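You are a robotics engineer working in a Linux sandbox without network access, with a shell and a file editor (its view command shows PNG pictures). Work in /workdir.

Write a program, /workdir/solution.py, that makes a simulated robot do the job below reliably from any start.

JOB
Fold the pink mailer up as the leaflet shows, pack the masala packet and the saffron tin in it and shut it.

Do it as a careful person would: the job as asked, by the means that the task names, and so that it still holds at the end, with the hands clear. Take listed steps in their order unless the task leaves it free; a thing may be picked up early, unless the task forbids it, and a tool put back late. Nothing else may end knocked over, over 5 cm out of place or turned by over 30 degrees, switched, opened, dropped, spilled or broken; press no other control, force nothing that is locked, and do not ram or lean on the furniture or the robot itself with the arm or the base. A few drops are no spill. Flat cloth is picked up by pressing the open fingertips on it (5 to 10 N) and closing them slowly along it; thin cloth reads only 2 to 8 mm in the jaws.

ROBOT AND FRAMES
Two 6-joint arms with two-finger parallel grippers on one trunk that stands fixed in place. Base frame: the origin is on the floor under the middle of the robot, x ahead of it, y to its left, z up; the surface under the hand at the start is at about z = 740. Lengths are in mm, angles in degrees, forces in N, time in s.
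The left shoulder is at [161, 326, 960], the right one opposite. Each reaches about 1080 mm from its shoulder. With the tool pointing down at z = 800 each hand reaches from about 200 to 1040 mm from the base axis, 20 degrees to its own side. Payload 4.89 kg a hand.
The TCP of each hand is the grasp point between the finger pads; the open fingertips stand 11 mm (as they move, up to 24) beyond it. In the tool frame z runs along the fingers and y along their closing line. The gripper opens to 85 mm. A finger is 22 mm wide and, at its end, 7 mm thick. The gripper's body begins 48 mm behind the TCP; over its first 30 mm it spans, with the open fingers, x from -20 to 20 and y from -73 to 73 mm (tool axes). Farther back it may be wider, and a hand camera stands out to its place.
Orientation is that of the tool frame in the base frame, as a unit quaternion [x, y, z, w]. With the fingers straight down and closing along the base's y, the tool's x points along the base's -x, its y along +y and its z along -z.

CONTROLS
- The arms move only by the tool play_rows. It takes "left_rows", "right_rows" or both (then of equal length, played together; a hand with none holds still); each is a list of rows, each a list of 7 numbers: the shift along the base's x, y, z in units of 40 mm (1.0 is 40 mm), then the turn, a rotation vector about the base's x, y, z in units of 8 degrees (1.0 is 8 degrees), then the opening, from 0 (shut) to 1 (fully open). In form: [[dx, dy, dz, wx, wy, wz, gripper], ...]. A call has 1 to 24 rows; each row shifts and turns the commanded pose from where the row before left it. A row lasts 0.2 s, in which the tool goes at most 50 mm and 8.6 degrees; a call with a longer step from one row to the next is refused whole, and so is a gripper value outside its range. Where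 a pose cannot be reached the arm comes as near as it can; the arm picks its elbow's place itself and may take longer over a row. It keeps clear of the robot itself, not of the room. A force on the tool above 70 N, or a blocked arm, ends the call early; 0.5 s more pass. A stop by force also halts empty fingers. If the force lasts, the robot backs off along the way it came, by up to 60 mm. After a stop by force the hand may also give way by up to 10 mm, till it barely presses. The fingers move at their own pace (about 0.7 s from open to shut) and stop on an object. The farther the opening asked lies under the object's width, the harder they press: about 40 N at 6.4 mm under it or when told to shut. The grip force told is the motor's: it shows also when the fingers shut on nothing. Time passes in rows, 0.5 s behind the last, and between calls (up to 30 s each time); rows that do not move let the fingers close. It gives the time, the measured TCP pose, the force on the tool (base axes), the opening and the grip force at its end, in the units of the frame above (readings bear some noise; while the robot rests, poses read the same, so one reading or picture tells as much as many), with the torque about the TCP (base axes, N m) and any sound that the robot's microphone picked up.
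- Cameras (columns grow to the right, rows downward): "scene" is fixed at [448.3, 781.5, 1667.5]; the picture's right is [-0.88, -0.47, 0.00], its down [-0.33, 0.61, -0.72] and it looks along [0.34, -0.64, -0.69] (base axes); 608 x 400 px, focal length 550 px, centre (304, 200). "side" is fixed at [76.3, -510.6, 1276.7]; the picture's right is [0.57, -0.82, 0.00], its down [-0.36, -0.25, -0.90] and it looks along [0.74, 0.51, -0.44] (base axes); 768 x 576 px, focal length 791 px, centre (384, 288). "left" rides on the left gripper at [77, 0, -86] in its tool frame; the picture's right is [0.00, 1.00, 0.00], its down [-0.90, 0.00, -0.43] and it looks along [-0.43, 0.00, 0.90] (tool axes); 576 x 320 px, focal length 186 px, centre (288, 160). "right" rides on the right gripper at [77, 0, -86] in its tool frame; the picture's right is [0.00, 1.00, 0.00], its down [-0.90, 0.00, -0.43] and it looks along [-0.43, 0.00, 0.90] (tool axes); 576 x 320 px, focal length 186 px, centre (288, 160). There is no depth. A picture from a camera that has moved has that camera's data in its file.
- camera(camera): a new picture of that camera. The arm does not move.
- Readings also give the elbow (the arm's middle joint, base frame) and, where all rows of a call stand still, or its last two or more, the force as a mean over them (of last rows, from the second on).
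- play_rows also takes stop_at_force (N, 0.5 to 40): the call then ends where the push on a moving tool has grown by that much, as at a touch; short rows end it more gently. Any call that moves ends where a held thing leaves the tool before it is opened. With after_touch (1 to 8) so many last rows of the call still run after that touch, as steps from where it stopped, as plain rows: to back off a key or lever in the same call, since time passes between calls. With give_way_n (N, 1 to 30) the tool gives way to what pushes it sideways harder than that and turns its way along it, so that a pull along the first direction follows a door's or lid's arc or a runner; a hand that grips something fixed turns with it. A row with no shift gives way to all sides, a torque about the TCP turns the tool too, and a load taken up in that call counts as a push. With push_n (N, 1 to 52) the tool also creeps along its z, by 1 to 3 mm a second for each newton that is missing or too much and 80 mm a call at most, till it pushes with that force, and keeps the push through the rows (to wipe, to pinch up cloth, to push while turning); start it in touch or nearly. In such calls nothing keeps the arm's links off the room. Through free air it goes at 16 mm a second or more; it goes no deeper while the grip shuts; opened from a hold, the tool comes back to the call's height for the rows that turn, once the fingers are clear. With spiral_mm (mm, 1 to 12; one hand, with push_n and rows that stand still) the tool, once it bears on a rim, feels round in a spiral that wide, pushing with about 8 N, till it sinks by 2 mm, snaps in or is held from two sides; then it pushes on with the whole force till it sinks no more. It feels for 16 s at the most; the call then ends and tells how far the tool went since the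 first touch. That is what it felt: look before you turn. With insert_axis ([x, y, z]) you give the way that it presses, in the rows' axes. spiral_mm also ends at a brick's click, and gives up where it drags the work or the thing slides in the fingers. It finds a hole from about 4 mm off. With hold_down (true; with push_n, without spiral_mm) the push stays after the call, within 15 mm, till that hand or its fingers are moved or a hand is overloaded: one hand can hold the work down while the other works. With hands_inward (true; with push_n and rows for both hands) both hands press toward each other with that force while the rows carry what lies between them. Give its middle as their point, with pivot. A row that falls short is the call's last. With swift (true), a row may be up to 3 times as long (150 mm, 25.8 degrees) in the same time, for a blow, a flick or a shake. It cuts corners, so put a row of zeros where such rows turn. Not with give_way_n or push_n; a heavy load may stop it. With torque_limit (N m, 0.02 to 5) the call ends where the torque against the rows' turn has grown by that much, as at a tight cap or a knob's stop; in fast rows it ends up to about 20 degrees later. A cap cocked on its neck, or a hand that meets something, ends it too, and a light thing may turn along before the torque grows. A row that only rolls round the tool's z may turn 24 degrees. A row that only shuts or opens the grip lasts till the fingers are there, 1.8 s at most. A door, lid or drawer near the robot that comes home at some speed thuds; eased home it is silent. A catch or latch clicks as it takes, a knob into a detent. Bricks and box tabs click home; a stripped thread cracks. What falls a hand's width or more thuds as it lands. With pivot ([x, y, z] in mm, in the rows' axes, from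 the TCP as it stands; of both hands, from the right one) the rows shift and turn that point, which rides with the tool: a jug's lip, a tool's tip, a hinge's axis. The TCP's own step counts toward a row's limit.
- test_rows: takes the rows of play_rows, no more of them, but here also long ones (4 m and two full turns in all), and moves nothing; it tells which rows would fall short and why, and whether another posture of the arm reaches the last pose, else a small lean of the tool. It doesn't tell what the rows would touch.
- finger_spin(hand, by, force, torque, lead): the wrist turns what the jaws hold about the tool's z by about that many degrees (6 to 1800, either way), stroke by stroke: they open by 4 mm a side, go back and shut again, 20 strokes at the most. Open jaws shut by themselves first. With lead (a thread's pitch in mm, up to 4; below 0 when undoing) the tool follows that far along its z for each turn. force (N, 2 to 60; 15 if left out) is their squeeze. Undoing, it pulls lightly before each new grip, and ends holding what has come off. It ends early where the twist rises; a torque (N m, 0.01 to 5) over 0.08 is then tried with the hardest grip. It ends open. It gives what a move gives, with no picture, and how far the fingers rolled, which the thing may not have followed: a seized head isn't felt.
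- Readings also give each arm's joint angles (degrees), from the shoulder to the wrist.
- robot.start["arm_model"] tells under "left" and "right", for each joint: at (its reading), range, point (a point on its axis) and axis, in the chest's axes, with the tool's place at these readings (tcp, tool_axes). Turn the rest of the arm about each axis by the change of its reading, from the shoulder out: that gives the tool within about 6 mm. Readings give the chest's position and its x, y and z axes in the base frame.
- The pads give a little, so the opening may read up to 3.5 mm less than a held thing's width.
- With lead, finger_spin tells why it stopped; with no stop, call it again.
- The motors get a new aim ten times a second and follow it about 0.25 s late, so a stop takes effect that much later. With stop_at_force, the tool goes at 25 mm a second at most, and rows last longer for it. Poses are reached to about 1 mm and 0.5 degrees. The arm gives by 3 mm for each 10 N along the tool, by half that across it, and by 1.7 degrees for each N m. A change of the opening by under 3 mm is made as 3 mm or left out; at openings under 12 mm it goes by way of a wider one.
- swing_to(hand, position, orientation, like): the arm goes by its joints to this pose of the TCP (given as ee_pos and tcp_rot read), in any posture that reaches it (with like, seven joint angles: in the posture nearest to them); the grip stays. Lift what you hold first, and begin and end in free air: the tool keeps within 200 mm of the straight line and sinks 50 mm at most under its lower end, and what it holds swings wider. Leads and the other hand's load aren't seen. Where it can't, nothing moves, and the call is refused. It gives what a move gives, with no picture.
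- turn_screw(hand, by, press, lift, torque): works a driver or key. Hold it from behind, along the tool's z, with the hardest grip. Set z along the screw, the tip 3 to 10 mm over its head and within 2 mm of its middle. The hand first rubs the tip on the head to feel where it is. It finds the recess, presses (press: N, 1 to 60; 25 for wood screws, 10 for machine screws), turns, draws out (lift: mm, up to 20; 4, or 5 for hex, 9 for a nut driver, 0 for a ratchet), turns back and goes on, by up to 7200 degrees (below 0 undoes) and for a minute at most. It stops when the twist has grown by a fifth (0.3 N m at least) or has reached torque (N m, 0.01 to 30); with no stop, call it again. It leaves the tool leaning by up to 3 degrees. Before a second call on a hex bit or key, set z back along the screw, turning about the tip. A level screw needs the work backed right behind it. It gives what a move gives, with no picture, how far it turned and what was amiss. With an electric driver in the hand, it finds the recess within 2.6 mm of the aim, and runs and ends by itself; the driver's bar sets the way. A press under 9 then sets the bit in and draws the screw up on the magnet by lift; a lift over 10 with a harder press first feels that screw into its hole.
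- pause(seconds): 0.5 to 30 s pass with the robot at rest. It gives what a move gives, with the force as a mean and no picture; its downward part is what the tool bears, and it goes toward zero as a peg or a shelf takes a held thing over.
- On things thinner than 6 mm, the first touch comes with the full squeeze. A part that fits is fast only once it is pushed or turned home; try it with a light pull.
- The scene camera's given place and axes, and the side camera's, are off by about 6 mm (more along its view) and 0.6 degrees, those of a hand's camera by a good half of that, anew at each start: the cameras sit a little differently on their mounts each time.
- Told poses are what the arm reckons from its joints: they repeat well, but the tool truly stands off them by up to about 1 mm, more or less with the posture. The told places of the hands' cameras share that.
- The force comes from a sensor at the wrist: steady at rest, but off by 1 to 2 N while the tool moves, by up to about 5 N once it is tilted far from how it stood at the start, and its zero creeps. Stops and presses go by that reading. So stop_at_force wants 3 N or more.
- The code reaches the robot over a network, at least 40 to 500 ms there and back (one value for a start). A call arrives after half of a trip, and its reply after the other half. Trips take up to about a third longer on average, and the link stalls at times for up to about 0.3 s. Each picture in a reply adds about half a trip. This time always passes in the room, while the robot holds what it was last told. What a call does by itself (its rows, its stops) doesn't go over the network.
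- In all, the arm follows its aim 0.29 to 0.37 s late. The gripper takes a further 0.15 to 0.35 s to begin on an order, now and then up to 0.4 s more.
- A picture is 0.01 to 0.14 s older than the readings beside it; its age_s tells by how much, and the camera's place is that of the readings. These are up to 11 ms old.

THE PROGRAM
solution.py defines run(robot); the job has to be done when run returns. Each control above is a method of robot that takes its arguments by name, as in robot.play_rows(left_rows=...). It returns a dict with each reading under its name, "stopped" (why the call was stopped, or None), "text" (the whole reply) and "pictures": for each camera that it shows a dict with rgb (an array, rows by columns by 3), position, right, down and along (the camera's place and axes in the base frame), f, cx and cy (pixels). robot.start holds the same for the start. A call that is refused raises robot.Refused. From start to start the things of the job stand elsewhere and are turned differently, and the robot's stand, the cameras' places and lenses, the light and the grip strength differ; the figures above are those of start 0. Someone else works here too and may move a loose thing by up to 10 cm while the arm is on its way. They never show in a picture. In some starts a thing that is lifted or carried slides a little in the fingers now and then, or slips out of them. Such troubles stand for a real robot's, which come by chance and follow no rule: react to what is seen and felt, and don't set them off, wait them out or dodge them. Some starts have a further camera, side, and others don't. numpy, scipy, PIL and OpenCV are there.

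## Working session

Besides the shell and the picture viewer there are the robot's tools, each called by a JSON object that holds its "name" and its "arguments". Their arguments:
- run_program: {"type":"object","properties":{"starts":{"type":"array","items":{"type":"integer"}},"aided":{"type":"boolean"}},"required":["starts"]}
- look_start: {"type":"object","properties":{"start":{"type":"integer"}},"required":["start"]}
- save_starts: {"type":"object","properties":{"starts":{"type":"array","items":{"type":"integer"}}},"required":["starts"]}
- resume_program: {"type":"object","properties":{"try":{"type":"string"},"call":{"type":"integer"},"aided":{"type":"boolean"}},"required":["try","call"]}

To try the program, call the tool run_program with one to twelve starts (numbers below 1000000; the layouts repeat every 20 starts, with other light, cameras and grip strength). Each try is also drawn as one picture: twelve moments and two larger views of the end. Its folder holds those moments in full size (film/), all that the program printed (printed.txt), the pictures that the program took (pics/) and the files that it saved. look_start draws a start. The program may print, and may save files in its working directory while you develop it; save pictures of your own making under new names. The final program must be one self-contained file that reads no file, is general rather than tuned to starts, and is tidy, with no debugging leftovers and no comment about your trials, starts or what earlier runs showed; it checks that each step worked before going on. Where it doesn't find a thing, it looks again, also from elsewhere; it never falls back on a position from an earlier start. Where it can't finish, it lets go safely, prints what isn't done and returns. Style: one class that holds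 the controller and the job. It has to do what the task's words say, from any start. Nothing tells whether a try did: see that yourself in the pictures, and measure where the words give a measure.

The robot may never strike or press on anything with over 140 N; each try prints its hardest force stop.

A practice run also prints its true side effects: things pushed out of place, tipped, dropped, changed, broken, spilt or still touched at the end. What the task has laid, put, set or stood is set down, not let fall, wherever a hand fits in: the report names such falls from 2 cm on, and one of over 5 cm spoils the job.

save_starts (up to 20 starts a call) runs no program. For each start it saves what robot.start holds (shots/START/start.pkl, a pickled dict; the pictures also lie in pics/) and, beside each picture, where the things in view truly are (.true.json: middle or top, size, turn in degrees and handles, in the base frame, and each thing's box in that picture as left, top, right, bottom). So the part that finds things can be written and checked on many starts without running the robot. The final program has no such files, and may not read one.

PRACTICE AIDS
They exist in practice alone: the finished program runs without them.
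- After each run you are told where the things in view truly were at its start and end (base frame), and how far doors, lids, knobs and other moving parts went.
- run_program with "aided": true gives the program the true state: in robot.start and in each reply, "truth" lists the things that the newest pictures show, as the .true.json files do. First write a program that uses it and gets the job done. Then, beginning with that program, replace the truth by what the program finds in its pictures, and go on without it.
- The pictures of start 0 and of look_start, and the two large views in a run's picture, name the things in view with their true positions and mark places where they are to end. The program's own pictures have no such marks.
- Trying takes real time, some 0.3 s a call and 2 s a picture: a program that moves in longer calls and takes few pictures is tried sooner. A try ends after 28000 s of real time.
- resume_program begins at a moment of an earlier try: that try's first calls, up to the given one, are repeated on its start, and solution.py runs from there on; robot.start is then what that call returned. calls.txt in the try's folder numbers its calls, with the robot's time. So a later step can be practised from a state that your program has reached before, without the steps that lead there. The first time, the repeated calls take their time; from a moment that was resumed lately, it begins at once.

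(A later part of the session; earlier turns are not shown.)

View /workdir/check_89.png

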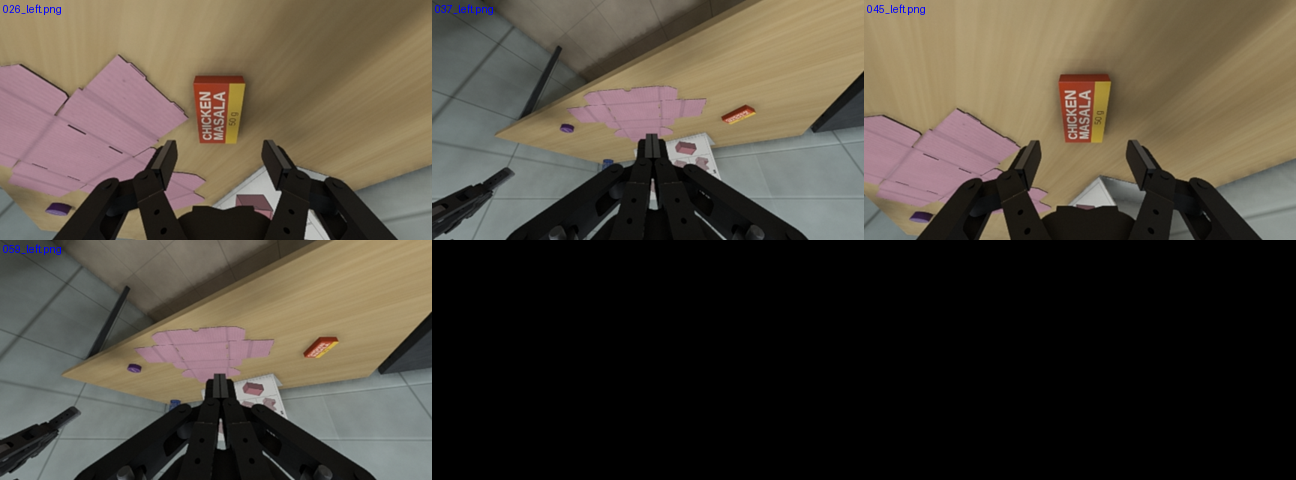

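```bash
cd /workdir && python3 - <<'EOF'
import glob, itertools
for d in sorted(glob.glob('runs/04[89]_start*'), key=lambda d:int(d.split('start')[-1])):
    L=[l.split() for l in open(d+'/calls.txt')]
    g=[len(list(v)) for k,v in itertools.groupby(L,key=lambda l:l[3]) if k=='play_rows']
    print(d.split('start')[-1], *g[:14], '...', *g[-27:-9])
EOF
cat > solution.py <<'EOF'
def run(robot):
    s = robot.start
    print(s["stopped"]); print(s["text"])
EOF
```

```text
81 1 1 1 1 2 9 2 9 1 4 1 4 1 2 ... 5 2 10 19 18 1 1 2 4 6 1 6 1 1 1 1 2 4
82 1 1 1 1 2 9 1 4 1 4 1 4 1 2 ... 2 10 19 18 1 1 2 1 5 6 1 6 1 1 1 1 2 4
83 1 1 1 1 2 9 1 4 1 4 1 5 1 4 ... 5 2 10 19 18 1 1 2 4 6 1 6 1 1 1 1 2 4
84 1 1 1 1 2 9 1 4 1 4 1 2 5 1 ... 5 2 10 19 18 1 1 2 5 6 1 6 1 1 1 1 2 4
85 1 1 1 1 2 1 9 2 9 1 4 1 4 1 ... 5 2 10 19 18 1 1 2 4 6 1 6 1 1 1 1 2 4
86 1 1 1 1 2 9 1 4 1 4 1 2 5 1 ... 5 2 10 21 17 1 1 2 5 6 1 6 1 1 1 1 2 4
87 1 1 1 1 1 4 1 4 1 5 1 5 1 4 ... 5 2 10 19 18 1 1 2 4 6 1 6 1 1 1 1 2 5
88 1 1 1 1 2 9 1 4 1 4 1 2 5 1 ... 2 10 19 18 1 1 2 4 6 1 6 1 1 1 1 2 1 4
89 1 1 1 1 2 7 2 9 2 9 1 4 1 4 ... 5 2 10 19 18 1 1 2 4 6 1 6 1 1 1 1 2 5
90 1 1 1 1 2 9 2 9 1 4 1 4 1 2 ... 5 2 10 19 18 1 1 2 4 6 1 6 1 1 1 1 2 4
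91 1 1 1 1 2 9 2 9 1 4 1 4 1 4 ... 5 2 10 19 17 1 1 2 5 6 1 6 1 1 1 1 2 4
92 1 1 1 1 2 9 1 4 1 4 1 4 1 2 ... 5 2 10 19 18 1 1 2 4 6 1 6 1 1 1 1 2 4
93 1 1 1 1 2 9 1 4 1 4 1 2 5 1 ... 5 2 11 19 17 1 1 2 4 6 1 6 1 1 1 1 2 4
94 1 1 1 1 2 9 2 9 1 5 1 5 1 5 ... 5 2 10 19 18 1 1 2 5 6 1 6 1 1 1 1 2 4
95 1 1 1 1 2 9 1 4 1 4 1 4 1 2 ... 5 2 10 27 17 1 1 2 4 6 1 6 1 1 1 1 2 5
96 1 1 1 1 2 9 1 4 1 4 1 2 5 1 ... 5 2 10 19 18 1 1 2 4 6 1 6 1 1 1 1 2 5
97 1 1 1 1 2 9 1 4 1 4 1 4 1 4 ... 5 2 10 19 18 1 1 2 4 6 1 6 1 1 1 1 2 4
98 1 1 1 1 2 9 1 4 1 5 1 5 1 4 ... 5 2 10 18 18 1 1 2 5 6 1 6 1 1 1 1 2 5
99 1 1 1 1 2 9 1 4 1 4 1 2 5 1 ... 5 2 10 19 18 1 1 2 4 6 1 6 1 1 1 1 2 5
100 1 1 1 1 2 9 2 9 1 4 1 4 1 4 ... 5 2 10 19 18 1 1 2 4 6 1 6 1 1 1 1 2 5
```

{"name": "resume_program", "arguments": {"try": "048_start89", "call": 28}}

```text
start 89: the program ran to its end; ended at 29 s after 0 calls; force stops 0; side effects: none; picture: runs/050_start89/film.png
truly, at the start (base frame, mm): pink mailer middle [730.0, -14.0, 741.0], turned -113.0 degrees; masala packet middle [890.0, 203.0, 749.0], turned 120.0 degrees; pink mailer inside top [734.0, -16.0, 743.0], turned -113.0 degrees; saffron tin middle [682.0, -319.0, 749.0], turned 155.0 degrees; pink mailer left front ear middle [695.0, 119.0, 741.0], turned to -0.0 degrees (shut 90.0, open 0.0); pink mailer right inner wall middle [654.0, -191.0, 741.0], turned to 0.0 degrees (shut 90.0, open 0.0); pink mailer right wall top middle [668.0, -158.0, 741.0], turned to 0.0 degrees (shut 90.0, open 0.0); pink mailer front wall middle [651.0, 20.0, 741.0], turned to 0.0 degrees (shut 90.0, open 0.0); pink mailer right front ear middle [609.0, -80.0, 741.0], turned to -0.0 degrees (shut 90.0, open 0.0); pink mailer left wall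 top middle [792.0, 130.0, 741.0], turned to 0.0 degrees (shut 90.0, open 0.0); pink mailer left inner wall middle [806.0, 162.0, 741.0], turned to 0.0 degrees (shut 90.0, open 0.0); pink mailer left outer wall middle [778.0, 97.0, 741.0], turned to -0.0 degrees (shut 90.0, open 0.0); pink mailer right outer wall middle [682.0, -125.0, 741.0], turned to -0.0 degrees (shut 90.0, open 0.0); pink mailer right back ear middle [765.0, -148.0, 741.0], turned to 0.0 degrees (shut 90.0, open 0.0); pink mailer left back ear middle [851.0, 52.0, 741.0], turned to 0.0 degrees (shut 90.0, open 0.0)
truly, at the end (base frame, mm): pink mailer middle [730.0, -14.0, 741.0], turned -113.0 degrees; masala packet middle [911.0, 287.0, 749.0], turned 120.0 degrees; pink mailer inside top [734.0, -16.0, 743.0], turned -113.0 degrees; saffron tin middle [682.0, -319.0, 749.0], turned 155.0 degrees; pink mailer left inner wall middle [806.0, 162.0, 741.0], turned to 0.0 degrees (shut 90.0, open 0.0); pink mailer left wall top middle [792.0, 130.0, 741.0], turned to 0.0 degrees (shut 90.0, open 0.0); pink mailer left outer wall middle [778.0, 97.0, 741.0], turned to -0.0 degrees (shut 90.0, open 0.0); pink mailer left back ear middle [851.0, 52.0, 741.0], turned to 0.0 degrees (shut 90.0, open 0.0); pink mailer left lid wing middle [927.0, 11.0, 741.0], turned to 0.0 degrees (shut 90.0, open 0.0); pink mailer left front ear middle [695.0, 119.0, 741.0], turned to -0.0 degrees (shut 90.0, open 0.0); pink mailer right front ear middle [609.0, -80.0, 741.0], turned to -0.0 degrees (shut 90.0, open 0.0); pink mailer back wall middle [810.0, -48.0, 741.0], turned to -0.0 degrees (shut 90.0, open 0.0); pink mailer right inner wall middle [654.0, -191.0, 741.0], turned to 0.0 degrees (shut 90.0,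 open 0.0); pink mailer right wall top middle [668.0, -158.0, 741.0], turned to 0.0 degrees (shut 90.0, open 0.0); pink mailer lid middle [888.0, -82.0, 741.0], turned to -0.0 degrees (shut 90.0, open 0.0); pink mailer right outer wall middle [682.0, -125.0, 741.0], turned to -0.0 degrees (shut 90.0, open 0.0)
truly, parts that move: pink mailer left front ear turns from 90 (shut) to 0 (open) degrees: -0 at the start, -0 to -0 on the way, -0 at the end; pink mailer right inner wall turns from 90 (shut) to 0 (open) degrees: 0 at the start, 0 to 0 on the way, 0 at the end; pink mailer right wall top turns from 90 (shut) to 0 (open) degrees: 0 at the start, 0 to 0 on the way, 0 at the end; pink mailer front wall turns from 90 (shut) to 0 (open) degrees: 0 at the start, 0 to 0 on the way, 0 at the end; pink mailer right front ear turns from 90 (shut) to 0 (open) degrees: -0 at the start, -0 to -0 on the way, -0 at the end; pink mailer left wall top turns from 90 (shut) to 0 (open) degrees: 0 at the start, 0 to 0 on the way, 0 at the end; pink mailer left inner wall turns from 90 (shut) to 0 (open) degrees: 0 at the start, 0 to 0 on the way, 0 at the end; pink mailer left outer wall turns from 90 (shut) to 0 (open) degrees: -0 at the start, -0 to -0 on the way, -0 at the end
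None
t: 28.6
left_ee_pos: [889.3, 205.9, 764.1]
left_tcp_rot: [0.495, 0.859, -0.064, 0.115]
left_force: [-2.1, 0.6, 13.1]
left_mean force: [-2.18, 0.76, 12.47]
left_torque: [0.24, 0.21, 0.01]
left_gripper_width: 43.5
left_finger_force: 1.9
left_joint angles: [1.9, 58.9, 0.0, 61.2, 128.4, 77.4, -57.2]
left_elbow: [422.9, 401.0, 1180.0]
right_ee_pos: [511.3, -168.0, 971.6]
right_tcp_rot: [-0.247, 0.921, 0.078, 0.292]
right_force: [0.4, -0.8, 1.1]
right_mean force: [0.23, -0.71, 0.99]
right_torque: [0.06, 0.13, 0.08]
right_gripper_width: 0.0
right_finger_force: 28.0
right_joint angles: [8.1, -2.0, 0.0, 135.5, 166.7, 77.6, -18.2]
right_elbow: [44.9, -415.0, 1385.1]
left joints allow a turn about the tool's z of: [110.0, -230.0]
right joints allow a turn about the tool's z of: [190.0, -150.0]
chest position: [-0.4, -0.2, 960.0]
chest axes: [[1.0, 0.0, 0.0004], [0.0, 1.0, 0.0], [-0.0004, 0.0, 1.0]]
```

```bash
cd /workdir && cp job_v048.py solution.py && cmp solution.py runs/049_start100/solution.py && echo "restored: identical to the version that ran"
```

```text
restored: identical to the version that ran
```

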